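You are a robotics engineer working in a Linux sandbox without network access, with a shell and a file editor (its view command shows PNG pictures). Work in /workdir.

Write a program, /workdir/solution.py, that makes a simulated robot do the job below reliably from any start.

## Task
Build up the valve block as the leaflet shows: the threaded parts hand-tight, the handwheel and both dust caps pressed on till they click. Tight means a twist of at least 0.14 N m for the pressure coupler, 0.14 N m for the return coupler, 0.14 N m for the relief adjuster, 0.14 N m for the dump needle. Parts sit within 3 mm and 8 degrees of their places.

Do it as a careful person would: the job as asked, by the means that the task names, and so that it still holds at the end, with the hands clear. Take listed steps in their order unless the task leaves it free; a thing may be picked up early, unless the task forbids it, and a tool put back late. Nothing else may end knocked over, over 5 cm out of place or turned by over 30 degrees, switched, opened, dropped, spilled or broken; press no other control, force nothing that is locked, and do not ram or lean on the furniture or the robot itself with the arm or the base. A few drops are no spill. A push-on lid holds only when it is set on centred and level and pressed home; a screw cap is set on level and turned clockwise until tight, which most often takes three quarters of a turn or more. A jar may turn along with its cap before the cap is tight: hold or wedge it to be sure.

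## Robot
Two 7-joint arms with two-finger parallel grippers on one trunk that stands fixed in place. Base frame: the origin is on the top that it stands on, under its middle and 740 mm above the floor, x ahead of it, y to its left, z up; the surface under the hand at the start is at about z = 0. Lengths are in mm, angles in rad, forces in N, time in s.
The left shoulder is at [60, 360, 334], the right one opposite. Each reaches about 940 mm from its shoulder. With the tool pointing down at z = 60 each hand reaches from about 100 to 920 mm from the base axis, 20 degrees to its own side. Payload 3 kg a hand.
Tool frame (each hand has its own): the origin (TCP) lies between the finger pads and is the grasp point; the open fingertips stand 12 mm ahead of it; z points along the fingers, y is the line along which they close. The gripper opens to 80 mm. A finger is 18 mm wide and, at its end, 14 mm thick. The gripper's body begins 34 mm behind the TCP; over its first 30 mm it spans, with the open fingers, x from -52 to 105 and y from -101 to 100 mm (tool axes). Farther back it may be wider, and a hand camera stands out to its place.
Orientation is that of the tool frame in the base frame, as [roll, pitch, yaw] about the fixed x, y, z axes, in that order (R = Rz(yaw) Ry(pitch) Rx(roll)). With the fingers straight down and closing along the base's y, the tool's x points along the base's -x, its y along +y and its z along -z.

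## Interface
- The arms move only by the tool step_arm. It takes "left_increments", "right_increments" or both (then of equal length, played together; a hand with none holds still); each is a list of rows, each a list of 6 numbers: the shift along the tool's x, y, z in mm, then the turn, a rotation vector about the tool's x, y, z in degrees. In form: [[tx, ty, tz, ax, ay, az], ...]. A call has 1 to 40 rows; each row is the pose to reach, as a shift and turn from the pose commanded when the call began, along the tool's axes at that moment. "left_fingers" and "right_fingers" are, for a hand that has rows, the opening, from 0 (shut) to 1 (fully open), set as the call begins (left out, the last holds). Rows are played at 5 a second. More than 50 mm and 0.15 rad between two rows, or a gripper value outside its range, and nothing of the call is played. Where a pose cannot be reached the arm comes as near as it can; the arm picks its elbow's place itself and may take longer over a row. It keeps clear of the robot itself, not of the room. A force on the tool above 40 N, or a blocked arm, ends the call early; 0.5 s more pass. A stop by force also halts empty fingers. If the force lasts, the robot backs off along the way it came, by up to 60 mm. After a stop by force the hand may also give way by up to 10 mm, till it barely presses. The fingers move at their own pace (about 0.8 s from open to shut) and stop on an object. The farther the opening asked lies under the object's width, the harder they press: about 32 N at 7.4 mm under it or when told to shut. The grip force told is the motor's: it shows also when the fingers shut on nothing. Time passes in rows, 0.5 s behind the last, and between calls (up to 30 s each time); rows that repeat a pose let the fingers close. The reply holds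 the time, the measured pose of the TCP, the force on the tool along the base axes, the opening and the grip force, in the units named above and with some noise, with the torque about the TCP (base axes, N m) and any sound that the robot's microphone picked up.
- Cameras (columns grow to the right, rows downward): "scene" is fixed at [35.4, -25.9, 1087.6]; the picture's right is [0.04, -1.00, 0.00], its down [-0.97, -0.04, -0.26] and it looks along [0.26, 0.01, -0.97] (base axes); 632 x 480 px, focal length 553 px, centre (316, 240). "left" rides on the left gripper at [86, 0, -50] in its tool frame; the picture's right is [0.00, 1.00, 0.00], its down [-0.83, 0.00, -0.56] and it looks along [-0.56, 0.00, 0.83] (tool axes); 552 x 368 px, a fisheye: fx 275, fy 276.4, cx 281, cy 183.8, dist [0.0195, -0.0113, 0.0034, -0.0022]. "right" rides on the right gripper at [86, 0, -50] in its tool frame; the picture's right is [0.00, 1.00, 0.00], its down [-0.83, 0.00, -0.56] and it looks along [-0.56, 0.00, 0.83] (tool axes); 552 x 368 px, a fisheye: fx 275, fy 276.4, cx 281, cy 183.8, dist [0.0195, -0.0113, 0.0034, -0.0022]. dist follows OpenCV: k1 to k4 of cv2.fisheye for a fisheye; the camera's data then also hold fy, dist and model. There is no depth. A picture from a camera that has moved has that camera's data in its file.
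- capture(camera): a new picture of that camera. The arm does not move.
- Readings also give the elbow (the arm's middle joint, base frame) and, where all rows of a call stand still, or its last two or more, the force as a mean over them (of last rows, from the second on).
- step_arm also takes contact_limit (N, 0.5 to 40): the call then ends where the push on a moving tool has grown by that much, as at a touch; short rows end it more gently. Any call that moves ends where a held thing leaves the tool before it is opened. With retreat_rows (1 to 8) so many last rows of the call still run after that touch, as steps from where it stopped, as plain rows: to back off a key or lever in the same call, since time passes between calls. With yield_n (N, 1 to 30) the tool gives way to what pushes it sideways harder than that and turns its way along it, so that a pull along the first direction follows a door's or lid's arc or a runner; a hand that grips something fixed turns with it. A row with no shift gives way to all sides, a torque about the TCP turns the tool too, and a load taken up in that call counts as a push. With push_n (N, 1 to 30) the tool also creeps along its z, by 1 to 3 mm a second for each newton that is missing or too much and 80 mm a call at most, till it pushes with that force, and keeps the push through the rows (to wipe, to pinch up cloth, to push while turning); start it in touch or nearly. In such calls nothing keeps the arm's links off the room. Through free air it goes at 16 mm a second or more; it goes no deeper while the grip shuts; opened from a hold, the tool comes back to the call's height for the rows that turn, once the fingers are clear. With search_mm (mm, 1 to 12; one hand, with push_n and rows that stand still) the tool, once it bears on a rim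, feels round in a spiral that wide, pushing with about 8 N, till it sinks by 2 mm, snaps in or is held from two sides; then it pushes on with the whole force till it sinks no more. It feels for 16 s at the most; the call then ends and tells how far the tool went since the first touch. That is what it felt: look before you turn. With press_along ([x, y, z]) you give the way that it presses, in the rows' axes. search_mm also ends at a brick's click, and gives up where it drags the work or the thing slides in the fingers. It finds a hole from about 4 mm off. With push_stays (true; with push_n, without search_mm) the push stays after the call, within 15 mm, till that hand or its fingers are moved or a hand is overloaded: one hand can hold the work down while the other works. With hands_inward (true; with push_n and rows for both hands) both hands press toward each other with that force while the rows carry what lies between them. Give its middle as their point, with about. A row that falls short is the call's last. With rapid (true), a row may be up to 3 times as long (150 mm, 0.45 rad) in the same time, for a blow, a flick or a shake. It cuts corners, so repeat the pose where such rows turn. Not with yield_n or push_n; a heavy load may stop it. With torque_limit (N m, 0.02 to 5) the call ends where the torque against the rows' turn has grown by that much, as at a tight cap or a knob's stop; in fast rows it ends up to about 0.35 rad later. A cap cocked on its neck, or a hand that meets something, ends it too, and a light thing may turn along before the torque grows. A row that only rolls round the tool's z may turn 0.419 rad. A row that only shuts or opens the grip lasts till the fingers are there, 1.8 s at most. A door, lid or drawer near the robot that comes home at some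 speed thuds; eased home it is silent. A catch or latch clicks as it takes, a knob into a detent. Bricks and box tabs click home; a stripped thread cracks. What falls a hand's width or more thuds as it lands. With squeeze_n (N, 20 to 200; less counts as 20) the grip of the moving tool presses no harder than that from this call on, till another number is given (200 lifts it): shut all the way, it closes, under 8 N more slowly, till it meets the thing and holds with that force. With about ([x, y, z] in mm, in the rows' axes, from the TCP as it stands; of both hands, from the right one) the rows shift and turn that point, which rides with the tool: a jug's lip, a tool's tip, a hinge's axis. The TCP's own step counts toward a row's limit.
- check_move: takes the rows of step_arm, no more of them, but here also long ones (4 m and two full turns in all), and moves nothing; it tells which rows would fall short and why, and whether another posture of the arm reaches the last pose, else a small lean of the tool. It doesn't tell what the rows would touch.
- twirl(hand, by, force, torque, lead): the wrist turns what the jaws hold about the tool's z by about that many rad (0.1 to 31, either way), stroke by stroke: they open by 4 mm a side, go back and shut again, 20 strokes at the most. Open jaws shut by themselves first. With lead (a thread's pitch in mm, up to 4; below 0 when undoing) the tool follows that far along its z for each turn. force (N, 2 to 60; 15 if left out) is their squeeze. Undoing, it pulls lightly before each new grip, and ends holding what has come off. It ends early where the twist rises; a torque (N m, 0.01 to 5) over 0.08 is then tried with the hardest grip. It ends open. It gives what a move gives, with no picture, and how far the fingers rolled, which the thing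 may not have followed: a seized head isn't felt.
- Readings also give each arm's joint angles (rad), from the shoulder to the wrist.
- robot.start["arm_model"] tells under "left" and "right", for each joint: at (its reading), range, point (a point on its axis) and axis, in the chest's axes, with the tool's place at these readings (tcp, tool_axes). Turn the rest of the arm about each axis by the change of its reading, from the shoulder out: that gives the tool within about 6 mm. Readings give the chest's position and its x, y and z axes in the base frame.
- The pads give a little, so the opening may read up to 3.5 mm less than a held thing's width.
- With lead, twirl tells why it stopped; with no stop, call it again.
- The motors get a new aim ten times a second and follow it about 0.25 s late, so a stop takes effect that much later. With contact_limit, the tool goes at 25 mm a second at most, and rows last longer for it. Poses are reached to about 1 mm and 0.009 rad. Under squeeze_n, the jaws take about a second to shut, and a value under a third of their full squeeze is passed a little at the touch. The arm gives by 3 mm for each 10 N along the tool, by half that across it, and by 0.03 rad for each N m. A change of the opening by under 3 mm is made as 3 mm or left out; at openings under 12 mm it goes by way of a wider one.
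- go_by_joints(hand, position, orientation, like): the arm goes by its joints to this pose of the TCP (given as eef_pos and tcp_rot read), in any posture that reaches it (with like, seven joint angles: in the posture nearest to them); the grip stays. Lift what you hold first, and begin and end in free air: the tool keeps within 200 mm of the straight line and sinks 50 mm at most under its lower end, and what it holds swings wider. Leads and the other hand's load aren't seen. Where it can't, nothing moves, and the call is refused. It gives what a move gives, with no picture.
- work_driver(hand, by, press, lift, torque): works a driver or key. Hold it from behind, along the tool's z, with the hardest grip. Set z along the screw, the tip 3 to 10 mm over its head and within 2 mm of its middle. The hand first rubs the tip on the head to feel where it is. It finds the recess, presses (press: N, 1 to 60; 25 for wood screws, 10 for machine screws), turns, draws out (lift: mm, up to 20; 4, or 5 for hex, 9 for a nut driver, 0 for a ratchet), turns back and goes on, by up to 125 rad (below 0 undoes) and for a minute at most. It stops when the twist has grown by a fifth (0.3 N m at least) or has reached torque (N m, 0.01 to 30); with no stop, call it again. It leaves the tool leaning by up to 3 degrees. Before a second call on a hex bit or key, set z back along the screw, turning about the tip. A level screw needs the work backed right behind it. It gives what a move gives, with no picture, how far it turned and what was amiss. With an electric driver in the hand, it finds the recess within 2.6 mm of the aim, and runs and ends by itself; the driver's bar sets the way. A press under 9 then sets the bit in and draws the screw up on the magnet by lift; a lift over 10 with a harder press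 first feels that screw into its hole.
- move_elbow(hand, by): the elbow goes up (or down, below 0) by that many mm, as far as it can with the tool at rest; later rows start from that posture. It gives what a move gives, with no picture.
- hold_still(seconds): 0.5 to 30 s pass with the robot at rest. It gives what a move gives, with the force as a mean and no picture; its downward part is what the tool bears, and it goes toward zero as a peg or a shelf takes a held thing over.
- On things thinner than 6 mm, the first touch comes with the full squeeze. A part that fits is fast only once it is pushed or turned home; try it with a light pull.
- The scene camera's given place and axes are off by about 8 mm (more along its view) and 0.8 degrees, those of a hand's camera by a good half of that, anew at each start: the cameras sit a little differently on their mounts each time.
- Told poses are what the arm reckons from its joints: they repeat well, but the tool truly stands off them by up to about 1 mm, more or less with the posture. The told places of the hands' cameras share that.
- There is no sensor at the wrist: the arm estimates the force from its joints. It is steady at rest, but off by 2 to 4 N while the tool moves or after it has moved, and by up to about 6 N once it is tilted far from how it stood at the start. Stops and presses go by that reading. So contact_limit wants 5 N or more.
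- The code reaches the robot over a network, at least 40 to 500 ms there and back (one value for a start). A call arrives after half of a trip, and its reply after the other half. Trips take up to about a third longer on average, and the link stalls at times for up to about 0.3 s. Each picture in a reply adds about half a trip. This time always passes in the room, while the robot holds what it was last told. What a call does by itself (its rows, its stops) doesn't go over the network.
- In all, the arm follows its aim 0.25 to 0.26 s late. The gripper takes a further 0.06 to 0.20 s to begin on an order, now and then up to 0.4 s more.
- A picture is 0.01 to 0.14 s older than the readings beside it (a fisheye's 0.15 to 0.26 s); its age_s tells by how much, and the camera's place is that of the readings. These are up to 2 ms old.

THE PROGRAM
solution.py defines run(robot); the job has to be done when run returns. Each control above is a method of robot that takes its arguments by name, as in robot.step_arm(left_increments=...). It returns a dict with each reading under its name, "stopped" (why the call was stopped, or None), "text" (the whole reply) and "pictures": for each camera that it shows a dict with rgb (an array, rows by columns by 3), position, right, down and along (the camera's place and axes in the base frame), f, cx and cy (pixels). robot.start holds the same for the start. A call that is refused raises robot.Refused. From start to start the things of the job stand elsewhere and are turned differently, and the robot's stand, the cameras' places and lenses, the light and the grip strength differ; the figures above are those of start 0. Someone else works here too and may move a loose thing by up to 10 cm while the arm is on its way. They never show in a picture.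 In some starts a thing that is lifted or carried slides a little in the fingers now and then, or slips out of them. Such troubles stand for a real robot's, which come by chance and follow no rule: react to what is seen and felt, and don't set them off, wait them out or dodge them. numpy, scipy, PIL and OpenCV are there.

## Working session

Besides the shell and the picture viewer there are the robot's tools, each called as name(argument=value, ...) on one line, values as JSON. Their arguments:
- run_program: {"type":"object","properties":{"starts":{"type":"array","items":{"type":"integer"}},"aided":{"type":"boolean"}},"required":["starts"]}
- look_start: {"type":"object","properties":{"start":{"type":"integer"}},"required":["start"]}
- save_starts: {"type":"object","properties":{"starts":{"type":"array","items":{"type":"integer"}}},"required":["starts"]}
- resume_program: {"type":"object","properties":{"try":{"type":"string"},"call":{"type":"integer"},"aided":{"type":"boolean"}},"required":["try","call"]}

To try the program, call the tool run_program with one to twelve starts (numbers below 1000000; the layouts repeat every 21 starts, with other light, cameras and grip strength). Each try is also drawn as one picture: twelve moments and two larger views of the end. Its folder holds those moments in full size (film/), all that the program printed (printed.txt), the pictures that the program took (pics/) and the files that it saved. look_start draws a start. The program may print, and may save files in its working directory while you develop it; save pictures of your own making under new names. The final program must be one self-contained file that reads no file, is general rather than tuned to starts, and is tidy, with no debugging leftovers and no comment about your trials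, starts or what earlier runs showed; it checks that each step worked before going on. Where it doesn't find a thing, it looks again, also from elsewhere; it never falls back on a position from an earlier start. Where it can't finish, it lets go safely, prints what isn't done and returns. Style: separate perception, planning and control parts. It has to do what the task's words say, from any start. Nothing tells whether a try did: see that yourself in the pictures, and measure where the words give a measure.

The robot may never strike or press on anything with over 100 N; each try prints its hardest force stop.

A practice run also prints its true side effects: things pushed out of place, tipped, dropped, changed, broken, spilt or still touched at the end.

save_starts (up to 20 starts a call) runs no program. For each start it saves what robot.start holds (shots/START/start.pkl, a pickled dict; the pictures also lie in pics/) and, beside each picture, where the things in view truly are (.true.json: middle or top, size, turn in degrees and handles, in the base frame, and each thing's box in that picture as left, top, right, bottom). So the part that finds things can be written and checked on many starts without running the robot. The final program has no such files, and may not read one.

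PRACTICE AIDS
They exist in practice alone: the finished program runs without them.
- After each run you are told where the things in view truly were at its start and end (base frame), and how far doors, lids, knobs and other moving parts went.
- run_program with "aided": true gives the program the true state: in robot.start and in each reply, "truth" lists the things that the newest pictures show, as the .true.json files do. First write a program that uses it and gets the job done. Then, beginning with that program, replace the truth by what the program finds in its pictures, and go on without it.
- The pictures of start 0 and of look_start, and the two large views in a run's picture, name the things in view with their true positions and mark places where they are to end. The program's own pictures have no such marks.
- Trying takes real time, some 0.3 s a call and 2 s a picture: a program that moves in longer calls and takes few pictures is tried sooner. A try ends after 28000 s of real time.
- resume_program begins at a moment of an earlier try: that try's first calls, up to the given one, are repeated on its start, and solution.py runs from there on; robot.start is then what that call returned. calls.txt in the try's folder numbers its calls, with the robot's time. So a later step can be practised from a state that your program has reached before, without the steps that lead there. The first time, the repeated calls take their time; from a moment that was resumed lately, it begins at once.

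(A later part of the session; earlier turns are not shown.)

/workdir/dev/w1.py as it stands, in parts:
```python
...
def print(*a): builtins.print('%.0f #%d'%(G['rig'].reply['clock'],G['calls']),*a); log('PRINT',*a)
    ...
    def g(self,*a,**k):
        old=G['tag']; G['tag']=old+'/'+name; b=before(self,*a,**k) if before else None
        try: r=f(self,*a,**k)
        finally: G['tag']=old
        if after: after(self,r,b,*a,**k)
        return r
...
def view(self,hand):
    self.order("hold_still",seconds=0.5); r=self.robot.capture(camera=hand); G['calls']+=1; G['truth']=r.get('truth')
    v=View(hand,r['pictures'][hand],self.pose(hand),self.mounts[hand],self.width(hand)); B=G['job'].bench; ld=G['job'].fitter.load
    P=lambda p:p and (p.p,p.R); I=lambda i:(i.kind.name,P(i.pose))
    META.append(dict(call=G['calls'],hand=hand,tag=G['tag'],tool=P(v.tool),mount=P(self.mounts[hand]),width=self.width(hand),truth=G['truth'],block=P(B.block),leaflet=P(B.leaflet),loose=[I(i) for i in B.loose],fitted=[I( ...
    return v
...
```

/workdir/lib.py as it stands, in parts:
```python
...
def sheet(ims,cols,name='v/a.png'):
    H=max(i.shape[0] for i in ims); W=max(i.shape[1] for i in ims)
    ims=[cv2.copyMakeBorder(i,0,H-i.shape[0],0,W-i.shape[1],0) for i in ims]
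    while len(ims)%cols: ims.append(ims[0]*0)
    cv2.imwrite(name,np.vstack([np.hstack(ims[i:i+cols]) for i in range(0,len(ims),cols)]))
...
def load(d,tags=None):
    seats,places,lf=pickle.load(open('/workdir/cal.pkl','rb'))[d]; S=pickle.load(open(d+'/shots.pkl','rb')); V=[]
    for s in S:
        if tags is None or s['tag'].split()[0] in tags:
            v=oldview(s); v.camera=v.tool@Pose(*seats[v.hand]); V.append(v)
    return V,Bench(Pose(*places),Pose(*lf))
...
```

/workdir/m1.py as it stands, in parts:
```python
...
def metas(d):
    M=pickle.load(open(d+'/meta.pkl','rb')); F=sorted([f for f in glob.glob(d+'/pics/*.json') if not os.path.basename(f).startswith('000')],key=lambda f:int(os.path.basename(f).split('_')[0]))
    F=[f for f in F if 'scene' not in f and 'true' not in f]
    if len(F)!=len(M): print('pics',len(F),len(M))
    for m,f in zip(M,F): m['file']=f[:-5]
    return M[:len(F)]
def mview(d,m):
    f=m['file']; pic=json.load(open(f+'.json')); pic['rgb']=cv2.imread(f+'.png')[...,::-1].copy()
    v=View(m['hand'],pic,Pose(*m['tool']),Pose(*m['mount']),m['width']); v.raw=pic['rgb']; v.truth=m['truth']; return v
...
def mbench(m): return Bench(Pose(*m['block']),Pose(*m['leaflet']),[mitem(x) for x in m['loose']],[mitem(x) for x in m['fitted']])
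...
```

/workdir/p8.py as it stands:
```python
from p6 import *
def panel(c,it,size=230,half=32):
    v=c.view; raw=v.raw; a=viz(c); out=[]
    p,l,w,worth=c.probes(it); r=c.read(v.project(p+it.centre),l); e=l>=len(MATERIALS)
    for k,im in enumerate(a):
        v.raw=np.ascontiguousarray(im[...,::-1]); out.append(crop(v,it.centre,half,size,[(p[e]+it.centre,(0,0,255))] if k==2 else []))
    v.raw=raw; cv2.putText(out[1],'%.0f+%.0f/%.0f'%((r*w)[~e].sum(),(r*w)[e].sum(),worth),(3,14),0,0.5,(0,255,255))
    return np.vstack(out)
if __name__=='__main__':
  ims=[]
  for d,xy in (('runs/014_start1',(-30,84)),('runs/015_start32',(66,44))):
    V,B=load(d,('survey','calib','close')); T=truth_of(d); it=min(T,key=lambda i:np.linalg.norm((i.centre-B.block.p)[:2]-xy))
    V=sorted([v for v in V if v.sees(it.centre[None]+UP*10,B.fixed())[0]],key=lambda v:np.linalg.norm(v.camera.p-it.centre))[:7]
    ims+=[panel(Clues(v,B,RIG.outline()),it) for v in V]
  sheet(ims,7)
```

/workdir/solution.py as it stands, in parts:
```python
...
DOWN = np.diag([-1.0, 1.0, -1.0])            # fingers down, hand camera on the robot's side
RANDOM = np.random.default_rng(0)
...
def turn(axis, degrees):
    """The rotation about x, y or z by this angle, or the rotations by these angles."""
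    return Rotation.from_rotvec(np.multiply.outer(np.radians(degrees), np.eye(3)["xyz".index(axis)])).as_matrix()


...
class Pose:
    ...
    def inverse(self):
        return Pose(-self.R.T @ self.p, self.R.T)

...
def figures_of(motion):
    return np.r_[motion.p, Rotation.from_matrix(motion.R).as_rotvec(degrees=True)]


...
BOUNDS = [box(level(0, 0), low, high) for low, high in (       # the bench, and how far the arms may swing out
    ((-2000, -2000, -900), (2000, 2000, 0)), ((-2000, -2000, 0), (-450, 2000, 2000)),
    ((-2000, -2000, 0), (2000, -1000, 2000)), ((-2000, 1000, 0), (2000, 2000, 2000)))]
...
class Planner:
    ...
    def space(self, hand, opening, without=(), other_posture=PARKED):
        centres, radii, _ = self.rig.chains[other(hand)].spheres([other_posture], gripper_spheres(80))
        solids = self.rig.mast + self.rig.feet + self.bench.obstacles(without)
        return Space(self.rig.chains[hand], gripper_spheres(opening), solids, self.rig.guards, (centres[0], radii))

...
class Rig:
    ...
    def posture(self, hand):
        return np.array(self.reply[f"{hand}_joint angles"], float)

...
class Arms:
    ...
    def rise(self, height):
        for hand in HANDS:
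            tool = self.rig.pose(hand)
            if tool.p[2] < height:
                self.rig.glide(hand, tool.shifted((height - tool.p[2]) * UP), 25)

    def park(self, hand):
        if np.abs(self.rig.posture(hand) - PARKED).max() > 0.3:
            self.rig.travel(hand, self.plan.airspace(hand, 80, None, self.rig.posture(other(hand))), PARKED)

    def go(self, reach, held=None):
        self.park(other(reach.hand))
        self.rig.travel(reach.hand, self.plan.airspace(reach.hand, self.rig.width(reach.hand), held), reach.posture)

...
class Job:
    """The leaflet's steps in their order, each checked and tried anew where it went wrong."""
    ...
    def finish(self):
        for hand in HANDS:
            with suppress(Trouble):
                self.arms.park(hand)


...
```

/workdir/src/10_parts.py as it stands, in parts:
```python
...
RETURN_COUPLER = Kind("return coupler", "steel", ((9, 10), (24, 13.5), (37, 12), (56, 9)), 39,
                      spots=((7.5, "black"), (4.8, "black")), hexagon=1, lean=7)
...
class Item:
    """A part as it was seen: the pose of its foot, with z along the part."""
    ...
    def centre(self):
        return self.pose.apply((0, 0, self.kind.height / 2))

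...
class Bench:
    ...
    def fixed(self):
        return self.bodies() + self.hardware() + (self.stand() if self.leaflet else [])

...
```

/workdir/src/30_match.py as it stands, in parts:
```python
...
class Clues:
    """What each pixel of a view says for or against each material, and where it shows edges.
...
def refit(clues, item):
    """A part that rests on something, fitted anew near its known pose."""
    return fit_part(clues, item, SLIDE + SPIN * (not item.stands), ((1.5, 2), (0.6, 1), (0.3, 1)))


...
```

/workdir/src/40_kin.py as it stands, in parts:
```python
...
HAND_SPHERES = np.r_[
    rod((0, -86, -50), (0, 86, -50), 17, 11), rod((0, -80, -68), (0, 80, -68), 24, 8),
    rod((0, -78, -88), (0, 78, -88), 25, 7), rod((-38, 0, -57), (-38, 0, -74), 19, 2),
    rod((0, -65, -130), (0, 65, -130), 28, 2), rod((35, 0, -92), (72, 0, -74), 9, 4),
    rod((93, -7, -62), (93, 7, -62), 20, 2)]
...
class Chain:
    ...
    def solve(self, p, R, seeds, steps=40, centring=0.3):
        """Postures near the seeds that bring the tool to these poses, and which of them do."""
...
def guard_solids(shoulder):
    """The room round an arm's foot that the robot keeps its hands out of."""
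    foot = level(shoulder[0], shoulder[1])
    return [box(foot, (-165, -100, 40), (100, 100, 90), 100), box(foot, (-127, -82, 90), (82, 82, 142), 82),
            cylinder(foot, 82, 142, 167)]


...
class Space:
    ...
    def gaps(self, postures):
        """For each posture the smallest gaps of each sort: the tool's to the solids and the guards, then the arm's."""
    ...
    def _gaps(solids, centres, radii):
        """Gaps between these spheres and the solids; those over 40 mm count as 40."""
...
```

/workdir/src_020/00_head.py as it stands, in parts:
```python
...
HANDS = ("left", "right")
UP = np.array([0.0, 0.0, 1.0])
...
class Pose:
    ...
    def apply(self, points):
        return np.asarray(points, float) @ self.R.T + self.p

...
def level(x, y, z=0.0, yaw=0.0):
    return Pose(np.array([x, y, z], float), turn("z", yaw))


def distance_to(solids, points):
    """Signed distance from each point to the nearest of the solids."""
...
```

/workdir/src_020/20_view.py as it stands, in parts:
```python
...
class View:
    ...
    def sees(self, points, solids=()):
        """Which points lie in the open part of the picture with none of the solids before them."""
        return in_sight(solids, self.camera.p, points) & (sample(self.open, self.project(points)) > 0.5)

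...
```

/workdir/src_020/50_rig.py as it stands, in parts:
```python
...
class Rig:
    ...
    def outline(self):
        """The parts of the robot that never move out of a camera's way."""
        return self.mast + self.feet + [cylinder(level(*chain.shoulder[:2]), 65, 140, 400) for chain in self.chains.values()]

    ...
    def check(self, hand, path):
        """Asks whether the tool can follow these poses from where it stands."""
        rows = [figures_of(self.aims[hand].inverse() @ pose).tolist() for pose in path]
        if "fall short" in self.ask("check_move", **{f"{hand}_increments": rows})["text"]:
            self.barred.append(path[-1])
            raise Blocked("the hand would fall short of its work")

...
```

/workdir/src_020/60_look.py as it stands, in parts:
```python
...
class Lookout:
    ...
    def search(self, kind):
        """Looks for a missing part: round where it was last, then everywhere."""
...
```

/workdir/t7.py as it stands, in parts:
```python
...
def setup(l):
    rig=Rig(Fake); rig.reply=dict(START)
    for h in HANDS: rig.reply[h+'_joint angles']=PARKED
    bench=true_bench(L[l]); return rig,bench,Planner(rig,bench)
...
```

```bash
cd /workdir && cat > m6.py <<'E'
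from m1 import *
d='runs/022_start4'; it=Item(RETURN_COUPLER,level(309,-193,10))
c0=[]
for m in metas(d):
    if m['block'] and m['leaflet'] and 'inspect' in m['tag'] and (490<m['call']<503 or 800<m['call']<819) or (m['call']>1380):
        v=mview(d,m); B=mbench(m); dist=np.linalg.norm(v.camera.p-it.centre)
        if dist<300 and v.sees(it.centre[None]+15*UP,B.fixed()).all():
            c=Clues(v,B,RIG.outline()); f=refit([c],it); c2=Clues(v,B,RIG.outline(),False); f2=refit([c2],it)
            c0.append((dist,m['call'],m['tag'],f.match,f.support,f2.match,f2.support,c))
for x in sorted(c0,key=lambda x:x[0])[:16]: print(round(x[0]),x[1],x[2],np.round(x[3:7],2),x[-1].view.camera.p-it.centre)
sheet([panel(x[-1],it,260,45) for x in sorted(c0,key=lambda x:x[0])[:6]],6)
E
OMP_NUM_THREADS=1 python m6.py; grep -m1 "survey missing" runs/022_start4/log.txt | cut -c1-900
```

```text
134 807 /bring/inspect [  0.31 441.5    0.35 708.45] [ 86.75 -26.85  97.91]
144 502 /bring/inspect [  0.32 382.34   0.38 690.04] [  6.14 -66.81 126.98]
151 811 /bring/inspect [  0.49 655.59   0.5  807.57] [-22.31 -29.57 146.78]
174 495 /bring/inspect [  0.42 646.11   0.42 739.04] [-27.25  67.01 158.38]
294 1407 /bring/search/survey [  0.28 296.18   0.32 440.61] [-91.97 133.25 245.4 ]
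  239.0 #133 survey missing [] [('dump handwheel', [94.0, 61.0, 8.0], 0, 0.79), ('return dust cap', [242.0, -440.0, 12.0], 0, 0.87), ('pressure coupler', [415.0, 3.0, 33.0], 0, 0.63), ('relief spring', [268.0, 343.0, 16.0], 0, 0.75), ('pressure dust cap', [413.0, -60.0, 9.0], 0, 0.86), ('relief poppet', [93.0, -202.0, 21.0], 0, 0.68), ('dump needle', [344.0, -478.0, 28.0], 0, 0.44), ('check spring', [457.0, 175.0, 16.0], 0, 0.55), ('check spring', [100.0, -42.0, 16.0], 0, 0.52), ('return coupler', [308.0, -184.0, 23.0], 97, 0.22), ('check poppet', [176.0, -182.0, 21.0], 0, 0.43), ('relief adjuster', [250.0, -183.0, 29.0], 0, 0.46), ('check poppet', [384.0, 320.0, 21.0], 0, 0.41)]
```

View /workdir/v/a.png

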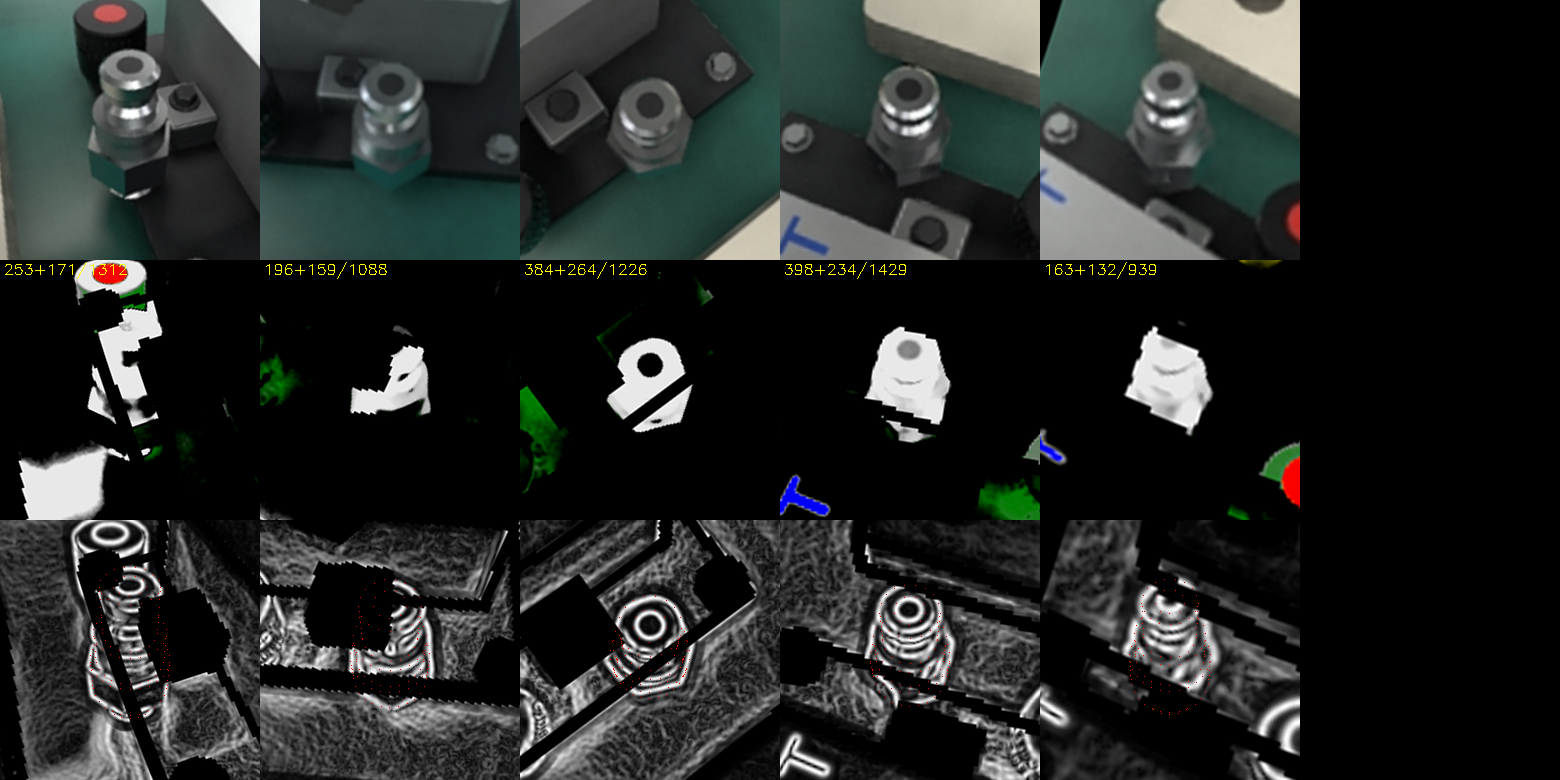

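```bash
cd /workdir && grep "CHECK SHORT" runs/022_start16/log.txt | cut -c1-420 | sed 's/hand would fall short//; s/no clear posture reaches the last pose from here/NCP/' | head -40; sed -n '/1846.7 #796 plan/,/1932.8/p' runs/022_start16/log.txt | cut -c1-200 | head -30; cat t7.py
```

```text
 1729.1 #754 CHECK SHORT left [ 199.  -368.8   26. ] [-0.4 -0.4 -0.8] left : row 5, 6 (row 5: the arm would meet the robot's body; short by 6.0 mm and 0.0 rad; NCP)
 1891.2 #807 CHECK SHORT right [ 152.7 -289.1   21.9] [-0.2 -0.8 -0.6] right : row 5, 6 (row 5: the arm would meet the robot's body; short by 13.0 mm and 0.0 rad; NCP)
 1915.5 #810 CHECK SHORT right [ 153.8 -283.4   14.8] [-0.1 -0.7 -0.6] right : row 5, 6 (row 5: the arm would meet the robot's body; short by 15.0 mm and 0.0 rad; NCP; it does with the tool turned by [-0.262, 0.052, 0.0] rad about the base axes)
 1932.8 #813 CHECK SHORT right [ 155.9 -284.8   21.3] [-0.6 -0.5 -0.6] right : row 6 (row 6: the arm would meet the robot's body; short by 5.0 mm and 0.0 rad; NCP; it does with the tool turned by [-0.209, 0.07, 0.14] rad about the base axes)
 1948.7 #817 CHECK SHORT right [ 154.2 -283.8   21.2] [-0.2 -0.8 -0.6] right : row 5, 6 (row 5: the arm would meet the robot's body; short by 6.0 mm and 0.0 rad; NCP; it does with the tool turned by [-0.209, -0.052, 0.14] rad about the base axes)
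 1974.1 #820 CHECK SHORT right [ 153.8 -285.2   16.3] [-0.3 -0.7 -0.6] right : row 6 (row 6: the arm would meet the robot's body; short by 14.0 mm and 0.0 rad; NCP; it does with the tool turned by [-0.209, -0.052, 0.14] rad about the base axes)
 2006.2 #824 CHECK SHORT right [ 143.  -267.2   16.3] [-0.7 -0.4 -0.6] right : row 6 (row 6: the arm would meet the robot's body; short by 5.0 mm and 0.0 rad; NCP; it does with the tool turned by [-0.14, -0.087, 0.209] rad about the base axes)
 2132.3 #845 CHECK SHORT right [ 151.2 -289.1   21.8] [-0.6 -0.5 -0.6] right : row 6 (row 6: the arm would meet the robot's body; short by 11.0 mm and 0.0 rad; NCP; it does with the tool turned by [-0.209, 0.052, 0.14] rad about the base axes)
 2162.8 #848 CHECK SHORT right [ 154.3 -286.2   16.3] [-0.6 -0.5 -0.6] right : row 6 (row 6: the arm would meet the robot's body; short by 7.0 mm and 0.0 rad; NCP; it does with the tool turned by [-0.209, 0.07, 0.14] rad about the base axes)
 2195.0 #852 CHECK SHORT right [ 154.4 -284.1   21.5] [-0.3 -0.7 -0.7] right : row 6 (row 6: the arm would meet the robot's body; short by 17.0 mm and 0.0 rad; NCP; it does with the tool turned by [-0.227, -0.035, 0.14] rad about the base axes)
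 2243.8 #855 CHECK SHORT right [ 142.5 -267.8   23. ] [-0.7 -0.4 -0.6] right : row 6 (row 6: the arm would meet the robot's body; short by 4.0 mm and 0.0 rad; NCP; it does with the tool turned by [-0.14, -0.07, 0.209] rad about the base axes)
 2275.7 #859 CHECK SHORT right [ 152.9 -285.4   20.3] [-0.1 -0.8 -0.6] right : row 5, 6 (row 5: the arm would meet the robot's body; short by 26.0 mm and 0.0 rad; NCP)
 2307.4 #863 CHECK SHORT right [ 155.2 -284.7   18.4] [-0.5 -0.6 -0.6] right : row 4, 5, 6 (row 4: the arm would meet the robot's body; short by 5.0 mm and 0.0 rad; NCP; it does with the tool turned by [-0.227, 0.035, 0.14] rad about the base axes)
 2334.3 #865 CHECK SHORT right [ 174.8 -291.9   26.5] [-0.2 -0.7 -0.7] right : row 5, 6 (row 5: the arm would meet the robot's body; short by 6.0 mm and 0.0 rad; NCP; it does with the tool turned by [-0.279, 0.349, -0.262] rad about the base axes)
 2406.5 #884 CHECK SHORT right [ 172.8 -298.    26.4] [-0.4 -0.6 -0.7] right : row 6 (row 6: the arm would meet the robot's body; short by 6.0 mm and 0.0 rad; NCP; it does with the tool turned by [-0.227, 0.0, 0.14] rad about the base axes)
 2460.4 #887 CHECK SHORT right [ 138.7 -270.6   17.8] [-0.7 -0.4 -0.6] right : row 6 (row 6: the arm would meet the robot's body; short by 10.0 mm and 0.0 rad; NCP; it does with the tool turned by [-0.192, 0.087, 0.14] rad about the base axes)
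 2503.1 #895 CHECK SHORT left [ 173.8 -295.3   23. ] [-0.1 -0.4 -0.9] left : row 4, 5, 6 (row 4: the arm would meet the robot's body; short by 4.0 mm and 0.0 rad; NCP)
 2543.1 #902 CHECK SHORT right [ 155.3 -285.1   24.5] [-0.5 -0.6 -0.7] right : row 6 (row 6: the arm would meet the robot's body; short by 13.0 mm and 0.0 rad; NCP; it does with the tool turned by [-0.227, 0.035, 0.14] rad about the base axes)
 2564.3 #904 CHECK SHORT right [ 147.4 -266.    18.7] [-0.6 -0.3 -0.7] right : row 6 (row 6: the arm would meet the robot's body; short by 16.0 mm and 0.0 rad; NCP; it does with the tool turned by [-0.192, 0.122, 0.14] rad about the base axes)
 2588.9 #907 CHECK SHORT right [ 146.4 -266.5   26.4] [-0.7 -0.3 -0.7] right : row 6 (row 6: the arm would meet the robot's body; short by 8.0 mm and 0.0 rad; NCP; it does with the tool turned by [-0.157, -0.07, 0.192] rad about the base axes)
 2613.2 #909 CHECK SHORT right [ 142.  -268.1   21.3] [-0.6 -0.5 -0.6] right : row 6 (row 6: the arm would meet the robot's body; short by 6.0 mm and 0.0 rad; NCP; it does with the tool turned by [-0.209, 0.07, 0.14] rad about the base axes)
 2670.3 #929 CHECK SHORT right [ 158.6 -280.5   15.2] [-0.5 -0.6 -0.7] right : row 6 (row 6: the arm would meet the robot's body; short by 15.0 mm and 0.0 rad; NCP; it does with the tool turned by [-0.227, 0.017, 0.14] rad about the base axes)
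 2791.9 #952 CHECK SHORT right [ 133.  -278.2   23. ] [-0.3 -0.8 -0.6] right : row 6 (row 6: the arm would meet the robot's body; short by 19.0 mm and 0.0 rad; NCP; it does with the tool turned by [-0.209, -0.017, 0.157] rad about the base axes)
 2820.7 #956 CHECK SHORT right [ 175.1 -293.6   24.6] [-0.3 -0.6 -0.7] right : row 6 (row 6: the arm would meet the robot's body; short by 4.0 mm and 0.0 rad; NCP; it does with the tool turned by [-0.227, -0.017, 0.14] rad about the base axes)
 2850.1 #960 CHECK SHORT right [ 153.9 -284.6   26.4] [-0.1 -0.7 -0.7] right : row 5, 6 (row 5: the arm would meet the robot's body; short by 18.0 mm and 0.0 rad; NCP)
 2921.6 #970 CHECK SHORT left [ 174.5 -294.9   21.6] [-0.2 -0.4 -0.9] left : row 5, 6 (row 5: the arm would meet the robot's body; short by 3.0 mm and 0.0 rad; NCP; it does with the tool turned by [0.122, 0.209, -0.105] rad about the base axes)
 2947.4 #973 CHECK SHORT left [ 174.5 -296.    20.4] [-0.3 -0.4 -0.9] left : row 6 (row 6: the arm would meet the robot's body; short by 10.0 mm and 0.0 rad; NCP; it does with the tool turned by [0.14, 0.192, -0.122] rad about the base axes)
 3000.3 #987 CHECK SHORT right [ 153.4 -265.4   26. ] [-0.6  0.  -0.8] right : row 5, 6 (row 5: the arm would meet the robot's body; short by 15.0 mm and 0.0 rad; NCP; it does with the tool turned by [-0.401, 0.017, 0.332] rad about the base axes)
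 3036.7 #992 CHECK SHORT left [ 172.5 -297.9   26. ] [-0.2 -0.4 -0.9] left : row 5, 6 (row 5: the arm would meet the robot's body; short by 9.0 mm and 0.0 rad; NCP; it does with the tool turned by [0.209, 0.401, -0.244] rad about the base axes)
 3073.1 #998 CHECK SHORT right [ 152.1 -265.2   23.7] [-0.7 -0.1 -0.8] right : row 5, 6 (row 5: the arm would meet the robot's body; short by 7.0 mm and 0.0 rad; NCP; it does with the tool turned by [-0.192, -0.035, 0.175] rad about the base axes)
 3095.2 #1000 CHECK SHORT right [ 154.4 -286.2   26.3] [-0.6 -0.5 -0.6] right : row 6 (row 6: the arm would meet the robot's body; short by 10.0 mm and 0.0 rad; NCP; it does with the tool turned by [-0.209, 0.07, 0.14] rad about the base axes)
 3118.1 #1003 CHECK SHORT right [ 157.  -265.2   22.4] [-0.6 -0.  -0.8] right : row 5, 6 (row 5: the arm would meet the robot's body; short by 12.0 mm and 0.0 rad; NCP; it does with the tool turned by [-0.209, 0.0, 0.157] rad about the base axes)
 3143.5 #1005 CHECK SHORT right [ 153.5 -285.5   26.3] [-0.3 -0.7 -0.6] right : row 5, 6 (row 5: the arm would meet the robot's body; short by 6.0 mm and 0.0 rad; NCP; it does with the tool turned by [0.105, 0.314, -0.401] rad about the base axes)
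 3171.0 #1009 CHECK SHORT right [ 142.7 -267.6   21.6] [-0.7 -0.3 -0.7] right : row 6 (row 6: the arm would meet the robot's body; short by 17.0 mm and 0.0 rad; NCP; it does with the tool turned by [-0.175, 0.122, 0.14] rad about the base axes)
 3193.0 #1011 CHECK SHORT right [ 140.1 -269.1   26.4] [-0.6 -0.5 -0.7] right : row 6 (row 6: the arm would meet the robot's body; short by 13.0 mm and 0.0 rad; NCP; it does with the tool turned by [-0.209, 0.07, 0.14] rad about the base axes)
 3247.3 #1025 CHECK SHORT left [ 173.1 -298.2   16. ] [-0.3 -0.4 -0.9] left : row 6 (row 6: the arm would meet the robot's body; short by 6.0 mm and 0.0 rad; NCP; it does with the tool turned by [0.14, 0.175, -0.122] rad about the base axes)
 1846.7 #796 plan ('right', 'pitch 56>56', 'w30.4 o51.0 cost 8.0 1.2 tot 13.0', 'to', [316.0, -43.0, 134.0]) cpu 122
 1846.7 #796 plan ('right', 'pitch 51>51', 'w30.4 o51.0 cost 7.1 2.1 tot 15.1', 'to', [482.0, -422.0, 21.0]) cpu 134
 1891.2 #807 CHECK SHORT right [ 152.7 -289.1   21.9] [-0.2 -0.8 -0.6] right hand would fall short: row 5, 6 (row 5: the arm would meet the robot's body; short by 13.0 mm and 0.0 rad; no clear posture
 1891.2 #807 plan ('right', 'pitch 50>50', 'w30.4 o51.0 cost 5.0 0.5 tot 14.9', 'to', [319.0, -40.0, 127.0]) cpu 148
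 1891.2 #807 plan ('right', 'pitch 58>58', 'w30.4 o51.0 cost 10.5 1.8 tot 17.2', 'to', [482.0, -423.0, 25.0]) cpu 159
 1915.5 #810 CHECK SHORT right [ 153.8 -283.4   14.8] [-0.1 -0.7 -0.6] right hand would fall short: row 5, 6 (row 5: the arm would meet the robot's body; short by 15.0 mm and 0.0 rad; no clear posture
 1915.5 #810 plan ('right', 'pitch 51>51', 'w30.4 o51.0 cost 8.5 0.5 tot 12.1', 'to', [317.0, -40.0, 133.0]) cpu 167
 1915.5 #810 plan ('right', 'pitch 58>58', 'w30.4 o51.0 cost 10.5 1.9 tot 14.8', 'to', [482.0, -423.0, 25.0]) cpu 173
 1932.8 #813 CHECK SHORT right [ 155.9 -284.8   21.3] [-0.6 -0.5 -0.6] right hand would fall short: row 6 (row 6: the arm would meet the robot's body; short by 5.0 mm and 0.0 rad; no clear posture rea
from lib import *
exec(open('src/50_rig.py').read()); exec(open('dev/d1.py').read())
class Fake:
    start=START
def setup(l):
    rig=Rig(Fake); rig.reply=dict(START)
    for h in HANDS: rig.reply[h+'_joint angles']=PARKED
    bench=true_bench(L[l]); return rig,bench,Planner(rig,bench)
def chain(plan,step,item,always=False):
    bench=plan.bench; out=[]; t=time.time(); loud=always
    for k in range(4):
        r=plan.transfer(item,plan.seat_targets(step)); final=r is not None
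        r=r or plan.restaging(item)
        if r is None: out.append('NONE'); loud=True; break
        pick,g=r,r.grasp; held=g.held(pick.goal); pl=r.onward
        if pl is None: out.append('flaky'); loud=True; continue
        out.append(f"[{pick.hand} {angle_between(pick.goal.z,-UP):.0f}>{angle_between(pl.goal.z,-UP):.0f} c{g.cost:.1f} {pick.cost:.1f} {pl.cost:.1f} tcp{held.pose.inverse().p.round()} len{bearing(item.kind,held.pose)[1]} to{(pl.goal@held.pose).p.round()}]")
        loud|=g.cost>1.9 or pick.cost>4 or pl.cost>4 or not final or item.tilt>5
        if final: break
        bench.loose.remove(item); item=Item(item.kind,pl.goal@held.pose); item.pose.p[2]-=1; bench.loose.append(item)
    bench.loose.remove(item); t=time.time()-t
    return (' '.join(out)+f' {t:.1f}s') if loud or t>4 else None
if __name__=='__main__':
  for l in map(int,sys.argv[1:]):
    rig,bench,plan=setup(l)
    for step in STEPS:
        item=[i for i in bench.loose if i.kind is step.kind][0]
        if item.tilt:
            f=Item(item.kind,Pose(item.centre,np.eye(3))@level(0,0,0,180)@Pose(-item.centre,np.eye(3))@item.pose); bench.loose.remove(item); bench.loose.append(f)
            print(l,step,item.centre,'flipped',chain(plan,step,f)); bench.loose.append(item)
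        s=chain(plan,step,item)
        if s: print(l,step,item.centre,round(item.tilt),s,flush=True)
        new=Item(step.kind,bench.seat(step,step.home)); bench.fitted.append(new)
        if step.fastening=='screw':
            try: plan.turning(step) or print(l,"no room to turn",step)
            except Trouble as e: print(l,e)
        if plan.touching(step) is None: print(l,'no touch',step)
```

```bash
cd /workdir && cat > dev/e13.py <<'E'

import pickle
def run(robot):
    job=Job(robot); rig,bench,plan,arms=job.rig,job.bench,job.plan,job.arms
    arms.rise(350); arms.park('left'); arms.park('right')
    bench.block=level(290,120); bench.leaflet=level(460,96); out=[]
    foot=np.array([60,-360,0.]); ray=lambda a: turn('z',a)[:,0]
    for hand,azs in (('right',(-60,-25,10,45,80)),('left',(10,45,80))):
      for az in azs:
        for rel,pitch,lo,hi in ((0,45,20,60),(45,40,15,58),(-45,40,15,58),(90,20,-25,55),(-90,20,-25,55),(135,-10,-28,20),(-135,-10,-28,20),(180,-10,-28,10)):
            T=Pose(foot+230*ray(az)+150*UP,turn('z',az+rel)@turn('y',pitch)@DOWN)
            sp=plan.space(hand,80); sp.solids=BOUNDS+rig.mast+rig.feet
            for k in range(3):
                reach=plan.reach(hand,sp,[[Pose(foot+200*ray(az)+35*UP,T.R),Pose(foot+215*ray(az)+90*UP,T.R),T]])
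                if not reach: continue
                try: arms.go(reach); break
                except Trouble as e: print(hand,az,rel,e)
            else:
                print('no',hand,az,rel); continue
            for i in range(24):
                a=az+RANDOM.uniform(-17,17); y=rel+RANDOM.uniform(-22,22); pt=RANDOM.uniform(lo,hi); z=RANDOM.uniform(14,40)
                R=turn('z',a+y)@turn('y',pt)@DOWN
                top=225 if abs(rel)==90 else 210 if abs(rel) in (45,135) else 190
                ds=np.linspace(top,top-114,39); path=[Pose(foot+230*ray(a)+90*UP,R)]+[Pose(foot+d*ray(a)+z*UP,R) for d in ds]
                rows=[figures_of(rig.aims[hand].inverse()@p).tolist() for p in path]
                try: t=robot.check_move(**{hand+'_increments':rows})['text']
                except robot.Refused as e: t='REFUSED '+str(e)
                out.append((hand,a,y,pt,z,ds,rig.posture(hand),t))
            pickle.dump(out,open('checks.pkl','wb'))
    job.finish()
E
cat src/*.py dev/e13.py > solution.py
```

```text
(no output)
```

run_program(starts=[2], aided=true)

```text
start 2: the program ran to its end; ended at 363 s after 780 calls; force stops 0; side effects: none; picture: runs/023_start2/film.png
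truly, at the start (base frame, mm): check poppet middle [161.0, 189.0, 21.0], turned 149.0 degrees; check spring middle [382.0, 403.0, 16.0], turned 43.0 degrees; check poppet middle [174.0, 70.0, 21.0], turned -49.0 degrees; check spring middle [278.0, 505.0, 16.0], turned -15.0 degrees; relief poppet middle [326.0, 480.0, 21.0], turned -1.0 degrees; relief spring middle [381.0, 312.0, 16.0], turned -68.0 degrees; pressure coupler middle [328.0, -244.0, 33.0], turned -69.0 degrees; return coupler middle [228.0, -323.0, 28.0], turned -61.0 degrees; relief adjuster middle [394.0, 217.0, 19.0], turned 38.0 degrees; dump needle middle [108.0, -59.0, 28.0], turned -46.0 degrees; pressure dust cap middle [506.0, -195.0, 9.0], turned 37.0 degrees; return dust cap middle [140.0, -165.0, 12.0], turned -93.0 degrees; dump handwheel middle [438.0, 460.0, 9.0], turned 48.0 degrees; leaflet middle [546.0, 96.0, 133.0], turned -88.0 degrees; coupler board middle [290.0, -115.0, 12.0], turned -90.0 degrees; poppet board middle [290.0, 355.0, 10.0], turned -90.0 degrees
truly, at the end (base frame, mm): check poppet middle [161.0, 189.0, 21.0], turned 149.0 degrees; check spring middle [382.0, 403.0, 16.0], turned 43.0 degrees; check poppet middle [174.0, 70.0, 21.0], turned -49.0 degrees; check spring middle [278.0, 505.0, 16.0], turned -15.0 degrees; relief poppet middle [326.0, 480.0, 21.0], turned -1.0 degrees; relief spring middle [381.0, 312.0, 16.0], turned -68.0 degrees; pressure coupler middle [328.0, -244.0, 33.0], turned -69.0 degrees; return coupler middle [228.0, -323.0, 28.0], turned -61.0 degrees; relief adjuster middle [394.0, 217.0, 19.0], turned 38.0 degrees; dump needle middle [108.0, -59.0, 28.0], turned -46.0 degrees; pressure dust cap middle [506.0, -195.0, 9.0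], turned 37.0 degrees; return dust cap middle [140.0, -165.0, 12.0], turned -93.0 degrees; dump handwheel middle [438.0, 460.0, 9.0], turned 48.0 degrees
no right -60 90
no right -60 -90
no right -60 135
no right -60 -135
no right -60 180
no right -25 90
no right -25 -90
no right -25 135
no right -25 -135
no right -25 180
no right 10 90
no right 10 -90
no right 10 135
no right 10 -135
no right 10 180
no right 45 90
no right 45 -90
no right 45 135
no right 45 -135
no right 45 180
no right 80 45
no right 80 90
no right 80 -90
no right 80 135
no right 80 -135
no right 80 180
no left 10 -45
no left 10 90
no left 10 -90
no left 45 90
no left 45 -90
no left 80 45
no left 80 90
no left 80 -90
left 80 -135 the robot refused: it found no way there; nothing moved
```

```bash
cd /workdir && cat > k11.py <<'E'
from t7 import *
import re,collections
D=pickle.load(open('runs/023_start2/checks.pkl','rb')); rig,bench,plan=setup(2)
foot=np.array([60,-360,0.]); ray=lambda a: turn('z',a)[:,0]
rows=[]; why=collections.Counter()
for hand,a,y,pt,z,ds,q,t in D:
    m=re.search(r'\(row (\d+): ([^;]*); short by ([\d.]+) mm and ([\d.]+) rad',t)
    if not m: why[t[:50]]+=1; continue
    r=int(m[1]); why[m[2],r<=2]+=1
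    if r<=2 or 'body' not in m[2]: continue
    R=turn('z',a+y)@turn('y',pt)@DOWN; d=ds[r-2]+float(m[3]); T=Pose(foot+d*ray(a)+z*UP,R)
    sp=plan.space(hand,80); body=len(HAND_SPHERES); C=T.apply(sp.tool_spheres[:,:3]); g=sp._gaps(sp.guards,C[:body],sp.tool_spheres[:body,3]); i=g.argmin()
    ch=rig.chains[hand]; qq=q[None]
    for dd in np.linspace(230,d,6): qq,ok=ch.solve((foot+dd*ray(a)+z*UP)[None],R[None],qq,10,0.0)
    rows.append((hand,a,y,pt,z,d,float(m[3]),g[i],i,C[i,2],T.p,R,qq[0],sp.gaps(qq)[0]))
print(why); pickle.dump(rows,open('k11.pkl','wb'))
for hand in HANDS:
  for az in (-60,-25,10,45,80):
    for rel in (0,45,-45,135,-135,180):
        S=[r for r in rows if r[0]==hand and abs(r[1]-az)<17.1 and abs(r[2]-rel)<22.1]
        if S: print(hand,az,rel,len(S),' '.join('%.0f:%.0f(%d)'%(r[3],r[7],r[8]) for r in sorted(S,key=lambda r:r[3])[::2]))
print(D[3][-1])
E
OMP_NUM_THREADS=1 python k11.py
```

```text
Counter({("the arm would meet the robot's body", False): 628, ('joint 4 at its end (1 is at the shoulder)', False): 45, ("the arm would meet the robot's body", True): 24, ('the arm would meet the other arm', False): 14, ('the arm is stretched', True): 5, ('the arm would meet the other arm', True): 4})
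left 10 0 21 20:12(34) 22:11(34) 23:5(34) 27:5(35) 27:7(35) 30:8(34) 33:9(34) 44:10(35) 49:9(34) 54:11(35) 57:9(34)
left 10 45 23 16:-4(35) 18:6(35) 23:6(35) 24:8(35) 26:6(10) 28:7(35) 35:5(10) 42:6(10) 43:18(35) 46:10(10) 48:12(10) 53:25(35)
left 10 135 19 -25:9(26) -18:5(26) -14:-2(18) -10:-6(18) -7:-0(18) -4:-1(18) 1:5(18) 2:8(18) 12:2(18) 17:14(25)
left 10 -135 18 -27:6(0) -22:6(0) -19:5(11) -17:3(26) -9:0(11) -6:3(11) -3:3(26) 0:2(27) 5:2(11)
left 10 180 19 -27:4(26) -25:4(26) -22:4(26) -17:3(26) -11:-3(26) -8:-1(26) -8:-0(26) -2:-3(26) 2:2(26) 8:1(27)
left 45 0 24 22:10(35) 27:11(35) 29:8(34) 32:11(35) 35:10(35) 36:10(34) 38:10(35) 41:11(35) 43:11(35) 50:12(34) 55:12(34) 58:12(35)
left 45 45 21 20:2(35) 22:4(10) 23:9(35) 29:5(35) 32:9(35) 34:5(10) 35:9(35) 37:5(10) 42:11(35) 47:14(10) 51:40(0)
left 45 -45 24 23:3(34) 26:7(34) 26:5(0) 28:5(0) 30:11(34) 36:9(34) 38:11(34) 44:11(34) 48:11(0) 49:26(0) 51:4(0) 52:14(34)
left 45 135 23 -23:2(10) -22:5(10) -21:3(10) -17:4(10) -14:5(18) -9:7(10) -6:5(10) 3:5(18) 5:8(18) 11:16(18) 14:20(25) 18:22(25)
left 45 -135 23 -28:5(0) -25:4(0) -25:5(26) -19:6(26) -10:2(11) -3:5(11) 1:2(11) 1:2(11) 2:4(11) 4:-4(11) 9:2(11) 19:5(11)
left 45 180 24 -20:3(26) -18:2(26) -16:-0(26) -14:-0(26) -5:-1(26) -3:-3(26) -2:2(26) -0:-1(26) 0:-0(26) 3:3(26) 5:1(26) 8:3(26)
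left 80 0 22 22:5(35) 31:7(35) 35:8(35) 38:9(35) 39:10(35) 40:10(34) 43:10(34) 47:12(34) 49:11(34) 50:12(34) 51:11(34)
left 80 -45 21 20:9(34) 22:6(0) 25:6(0) 29:9(34) 32:6(0) 38:8(0) 42:8(34) 44:10(34) 49:6(0) 53:25(0) 57:19(0)
left 80 135 22 -28:6(26) -26:6(10) -23:6(10) -13:5(26) -5:7(10) 0:-1(26) 2:9(18) 7:13(18) 11:7(18) 12:8(18) 13:21(18)
left 80 -135 22 -26:6(26) -19:0(0) -16:-1(0) -14:-2(11) -11:-4(0) -6:-3(11) -4:3(11) -2:4(26) 0:4(11) 3:-3(0) 15:-5(11)
left 80 180 23 -27:5(26) -24:1(26) -24:2(26) -18:3(26) -16:2(26) -10:0(26) -4:-0(26) -2:-2(26) 3:-6(27) 3:-3(26) 9:-4(27) 10:-2(27)
right -60 0 24 24:0(34) 25:-0(35) 31:7(35) 33:-2(34) 37:-1(34) 38:-0(34) 45:-2(34) 47:-1(35) 47:1(34) 54:0(34) 57:2(34) 58:-1(34)
right -60 45 20 27:-4(10) 29:-4(35) 30:-1(10) 32:-3(35) 36:-1(35) 38:-1(10) 39:-2(35) 42:1(35) 46:2(35) 54:5(35)
right -60 -45 15 25:1(34) 34:-11(0) 38:-9(0) 41:3(34) 42:-5(0) 48:-8(0) 53:-4(0) 58:18(0)
right -25 0 24 21:5(34) 24:7(35) 25:4(34) 29:4(35) 31:5(34) 33:3(35) 40:2(34) 48:6(35) 49:7(34) 53:3(34) 56:5(34) 58:8(35)
right -25 45 21 25:5(35) 30:6(10) 35:4(10) 37:4(10) 39:3(35) 40:6(10) 45:6(35) 45:4(10) 48:5(10) 52:4(10) 56:18(10)
right -25 -45 17 15:3(34) 23:9(34) 26:6(34) 34:-6(0) 40:5(34) 41:5(34) 43:6(34) 49:-6(0) 52:7(34)
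right 10 0 24 24:10(34) 29:8(35) 33:9(35) 36:10(35) 37:10(35) 41:9(35) 48:9(34) 50:12(35) 51:11(35) 54:11(35) 56:10(35) 57:13(35)
right 10 45 19 27:6(35) 28:6(10) 31:6(10) 33:7(10) 34:5(10) 38:6(35) 46:6(10) 48:11(35) 55:9(35) 58:31(35)
right 10 -45 16 26:10(34) 33:8(34) 38:9(34) 42:9(34) 43:2(0) 46:10(34) 49:3(0) 55:12(0)
right 45 0 24 21:13(35) 25:12(34) 26:12(35) 28:14(35) 31:14(35) 33:10(35) 37:10(34) 39:10(35) 49:12(35) 53:13(34) 54:12(35) 58:12(35)
right 45 45 19 22:11(35) 26:4(35) 31:5(10) 39:6(10) 42:11(35) 43:12(35) 51:13(35) 51:15(10) 53:25(35) 57:29(10)
right 45 -45 22 21:3(34) 24:4(0) 30:4(0) 33:10(34) 35:10(34) 35:9(34) 38:11(34) 43:11(34) 50:18(34) 52:30(0) 55:5(0)
right 80 0 19 26:6(35) 27:12(35) 32:8(35) 37:9(35) 44:15(35) 45:12(34) 46:11(35) 52:10(34) 55:11(34) 60:11(35)
right 80 -45 15 28:6(0) 36:7(0) 38:8(0) 45:6(0) 47:10(34) 47:6(0) 52:11(0) 58:6(0)
right hand would fall short: row 30, 31, 32, 33, 34, 35, 36, 37, 38, 39, 40 (row 30: the arm would meet the robot's body; short by 5.0 mm and 0.0 rad; no clear posture reaches the last pose from here)
```

```bash
cd /workdir && cat > k12.py <<'E'
from t7 import *
rows=pickle.load(open('k11.pkl','rb')); rig,bench,plan=setup(2)
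rows=[r for r in rows if r[7]<17 and r[1]>-45]
foot=np.array([60,-360,0.])
P=np.array([r[10] for r in rows])-foot; R=np.array([r[11] for r in rows]); print(len(P))
# hand spheres (mirrored in y) against an upright profile of revolution (offset centre) 
def model(x):
    H=x[:4*NH].reshape(-1,4); H=np.r_[H,H*(1,-1,1,1)]; B=x[4*NH:].reshape(-1,4)
    C=P[:,None]+H[:,:3]@R.swapaxes(1,2)
    g=np.linalg.norm(C[:,:,None]-B[:,:3],axis=-1)-H[:,3,None]-B[:,3]
    return g.reshape(len(P),-1)
best=None
for trial in range(12):
    H0=np.array([(90,0,-62,30),(0,80,-55,28),(0,70,-85,30),(-30,0,-65,28),(0,0,-60,30),(0,60,-130,30)],float); NH=len(H0)
    B0=np.array([(0,0,40,95),(0,0,100,82),(0,0,160,75),(-40,0,60,95),(0,0,250,75)],float)
    x0=np.r_[H0.ravel(),B0.ravel()]; x=x0+RANDOM.normal(0,4,len(x0))*(trial>0)
    r=least_squares(lambda x:np.r_[model(x).min(1),0.02*(x-x0)],x,loss='soft_l1',f_scale=1,max_nfev=60)
    if best is None or r.cost<best.cost: best=r
    print(round(r.cost),end=' ')
x=best.x; g=model(x); print(); print(x.reshape(-1,4).round(1)); print(np.percentile(g.min(1),[1,5,25,50,75,95,99]))
import collections; print(sorted(collections.Counter((int(i//5%NH),int(i%5)) for i in g.argmin(1)).items()))
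for rel,lo,hi in ((0,18,30),(0,30,40),(0,40,50),(0,50,60),(180,-28,-15),(180,-15,0),(180,0,10)):
    S=[r for r in rows if abs(r[2]-rel)<22.1 and lo<=r[3]<hi and r[4]<28]; print(rel,lo,hi,np.round(np.percentile([r[5] for r in S],[0,50,100])))
E
OMP_NUM_THREADS=1 python k12.py
```

```text
549
441 413 440 441 442 442 441 425 439 447 438 443 
[[  96.4   -9.3  -55.8   19.6]
 [   0.2   84.2  -47.3   30.3]
 [   0.    70.   -85.    30. ]
 [ -15.9    3.1  -54.8   48.4]
 [   0.     0.   -60.1   30. ]
 [ -21.3   88.  -119.8   17.3]
 [   5.2    5.8   70.2   88. ]
 [   6.3    6.2  114.3   82.1]
 [   7.6    6.4  153.5   81.4]
 [ -63.5   -2.5   53.2   94.3]
 [   0.    -0.   250.    75. ]]
[-5.35 -1.91 -0.82 -0.09  0.84  3.28  6.5 ]
[((0, 0), 4), ((0, 1), 181), ((0, 2), 84), ((1, 0), 137), ((1, 3), 3), ((3, 0), 98), ((5, 1), 3), ((5, 2), 39)]
0 18 30 [163. 172. 182.]
0 30 40 [148. 154. 165.]
0 40 50 [124. 132. 146.]
0 50 60 [105. 118. 130.]
180 -28 -15 [133. 141. 145.]
180 -15 0 [143. 154. 158.]
180 0 10 [158. 165. 170.]
```

```bash
cd /workdir && cat > k13.py <<'E'
from t7 import *
import re
rows=pickle.load(open('k11.pkl','rb')); rig,bench,plan=setup(2)
rows=[r for r in rows if r[7]<17 and r[1]>-30]
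foot=np.array([60,-360,0.])
P=np.array([r[10] for r in rows]); R=np.array([r[11] for r in rows]); print(len(P)); G=guard_solids(foot)
def model(x):
    H=x.reshape(-1,4); H=np.r_[H,H*(1,-1,1,1)]
    C=P[:,None]+H[:,:3]@R.swapaxes(1,2)
    return distance_to(G,C)-H[:,3]
best=None
for trial in range(10):
    H0=np.array([(93,7,-58,32),(0,84,-50,26),(0,80,-85,28),(-20,0,-58,42),(0,65,-130,32)],float); NH=len(H0)
    x0=H0.ravel(); x=x0+RANDOM.normal(0,3,len(x0))*(trial>0)
    r=least_squares(lambda x:np.r_[model(x).min(1),0.15*(x-x0)],x,loss='soft_l1',f_scale=1,max_nfev=60)
    if best is None or r.cost<best.cost: best=r
x=best.x; g=model(x); print(x.reshape(-1,4).round(1)); print(np.percentile(g.min(1),[1,5,25,50,75,95,99]))
for k in range(NH):
    s=g.argmin(1)%NH==k
    if s.any(): print(k,s.sum(),np.percentile(g.min(1)[s],[5,50,95]))
# older probe
H=x.reshape(-1,4); H=np.r_[H,H*(1,-1,1,1)]
D=pickle.load(open('runs/021_start16/checks.pkl','rb')); gg=np.array([(distance_to(G,d[2]+H[:,:3]@d[3].T)-H[:,3]).min() for d in D]); ok=np.array(['fall short' not in d[-1] and 'REF' not in d[-1] for d in D])
for a in range(-12,12,2): s=(gg>=a)&(gg<a+2); print(a,s.sum(),ok[s].sum())
E
OMP_NUM_THREADS=1 python k13.py
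```

```text
523
[[ 104.8   13.   -52.    17.4]
 [   0.5   83.   -47.6   25.1]
 [   0.    80.   -85.    28. ]
 [ -17.6    4.4  -56.6   40.7]
 [ -22.3   89.2 -136.2   21.9]]
[-9.87 -4.89 -1.41  0.04  1.28  3.57  5.68]
0 247 [-4.64  0.12  3.44]
1 141 [-5.78  0.06  4.59]
3 96 [-2.78 -0.1   2.5 ]
4 39 [-13.31   0.07   4.65]
-12 92 0
-10 50 1
-8 59 0
-6 46 11
-4 55 18
-2 32 27
0 26 25
2 16 16
4 2 2
6 3 3
8 0 0
10 0 0
```

```bash
cd /workdir && cat > k14.py <<'E'
from t7 import *
rows=pickle.load(open('k11.pkl','rb'))
rows=[r for r in rows if r[7]<17]
foot=np.array([60,-360,0.])
P=np.array([r[10] for r in rows])-foot; R=np.array([r[11] for r in rows]); print(len(P)); AZ=np.array([r[1] for r in rows])
def gap(x,P,R):
    H=x[:4*NH].reshape(-1,4); H=np.r_[H,H*(1,-1,1,1)]; B=x[4*NH:].reshape(-1,4)
    C=P[:,None]+H[:,:3]@R.swapaxes(1,2)
    return (np.linalg.norm(C[:,:,None]-B[:,:3],axis=-1)-H[:,3,None]-B[:,3]).reshape(len(P),-1)
D=pickle.load(open('runs/021_start16/checks.pkl','rb')); P2=np.array([d[2] for d in D])-foot; R2=np.array([d[3] for d in D]); ok=np.array(['fall short' not in d[-1] and 'REF' not in d[-1] for d in D]); body=np.array(["robot's body" in d[-1] for d in D])
P2,R2,ok=P2[ok|body],R2[ok|body],ok[ok|body]
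best=None
for trial in range(14):
    H0=np.array([(96,9,-56,20),(0,84,-47,28),(0,80,-90,26),(-16,0,-55,46),(-15,80,-125,22)],float); NH=len(H0)
    B0=np.array([(5,6,70,88),(6,6,114,82),(8,6,153,81),(-63,0,53,94)],float)
    x0=np.r_[H0.ravel(),B0.ravel()]; x=x0+RANDOM.normal(0,4,len(x0))*(trial>0)
    def res(x):
        g2=gap(x,P2,R2).min(1); return np.r_[gap(x,P,R).min(1),np.where(ok,np.minimum(g2,0),np.maximum(g2,0)),0.1*(x-x0)]
    r=least_squares(res,x,loss='soft_l1',f_scale=1,max_nfev=50)
    if best is None or r.cost<best.cost: best=r
    print(round(r.cost),end=' ')
x=best.x.round(); g=gap(x,P,R); print(); print(x.reshape(-1,4)); print(np.percentile(g.min(1),[1,5,25,50,75,95,99]))
for az in (-60,-25,10,45,80): s=abs(AZ-az)<17.1; print(az,np.percentile(g.min(1)[s],[5,50,95]))
import collections; print(sorted(collections.Counter((int(i//4%NH),int(i%4)) for i in g.argmin(1)).items()))
gg=gap(x,P2,R2).min(1)
for a in range(-8,12,2): s=(gg>=a)&(gg<a+2); print(a,s.sum(),ok[s].sum())
E
OMP_NUM_THREADS=1 python k14.py
```

```text
601
464 463 464 415 448 464 441 438 464 450 464 462 403 460 
[[  99.   12.  -52.   16.]
 [   0.   83.  -43.   33.]
 [  -7.   87.  -67.   31.]
 [ -23.    6.  -55.   46.]
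 [ -61.  104. -119.  -22.]
 [   5.    6.   64.   83.]
 [   6.    6.  102.   82.]
 [   6.    6.  141.   81.]
 [ -65.    4.   60.   84.]]
[-3.66 -1.76 -0.6   0.03  0.83  3.02  6.78]
-60 [-1.51 -0.11  3.92]
-25 [-1.47 -0.03  2.56]
10 [-1.81 -0.09  2.72]
45 [-1.76  0.22  3.22]
80 [-1.52  0.08  2.56]
[((0, 1), 122), ((0, 2), 181), ((1, 0), 132), ((1, 3), 7), ((2, 0), 6), ((2, 1), 30), ((2, 3), 1), ((3, 0), 50), ((3, 1), 47), ((4, 1), 2), ((4, 2), 23)]
-8 62 0
-6 52 0
-4 54 4
-2 20 13
0 38 38
2 24 23
4 17 17
6 6 6
8 3 3
10 0 0
```

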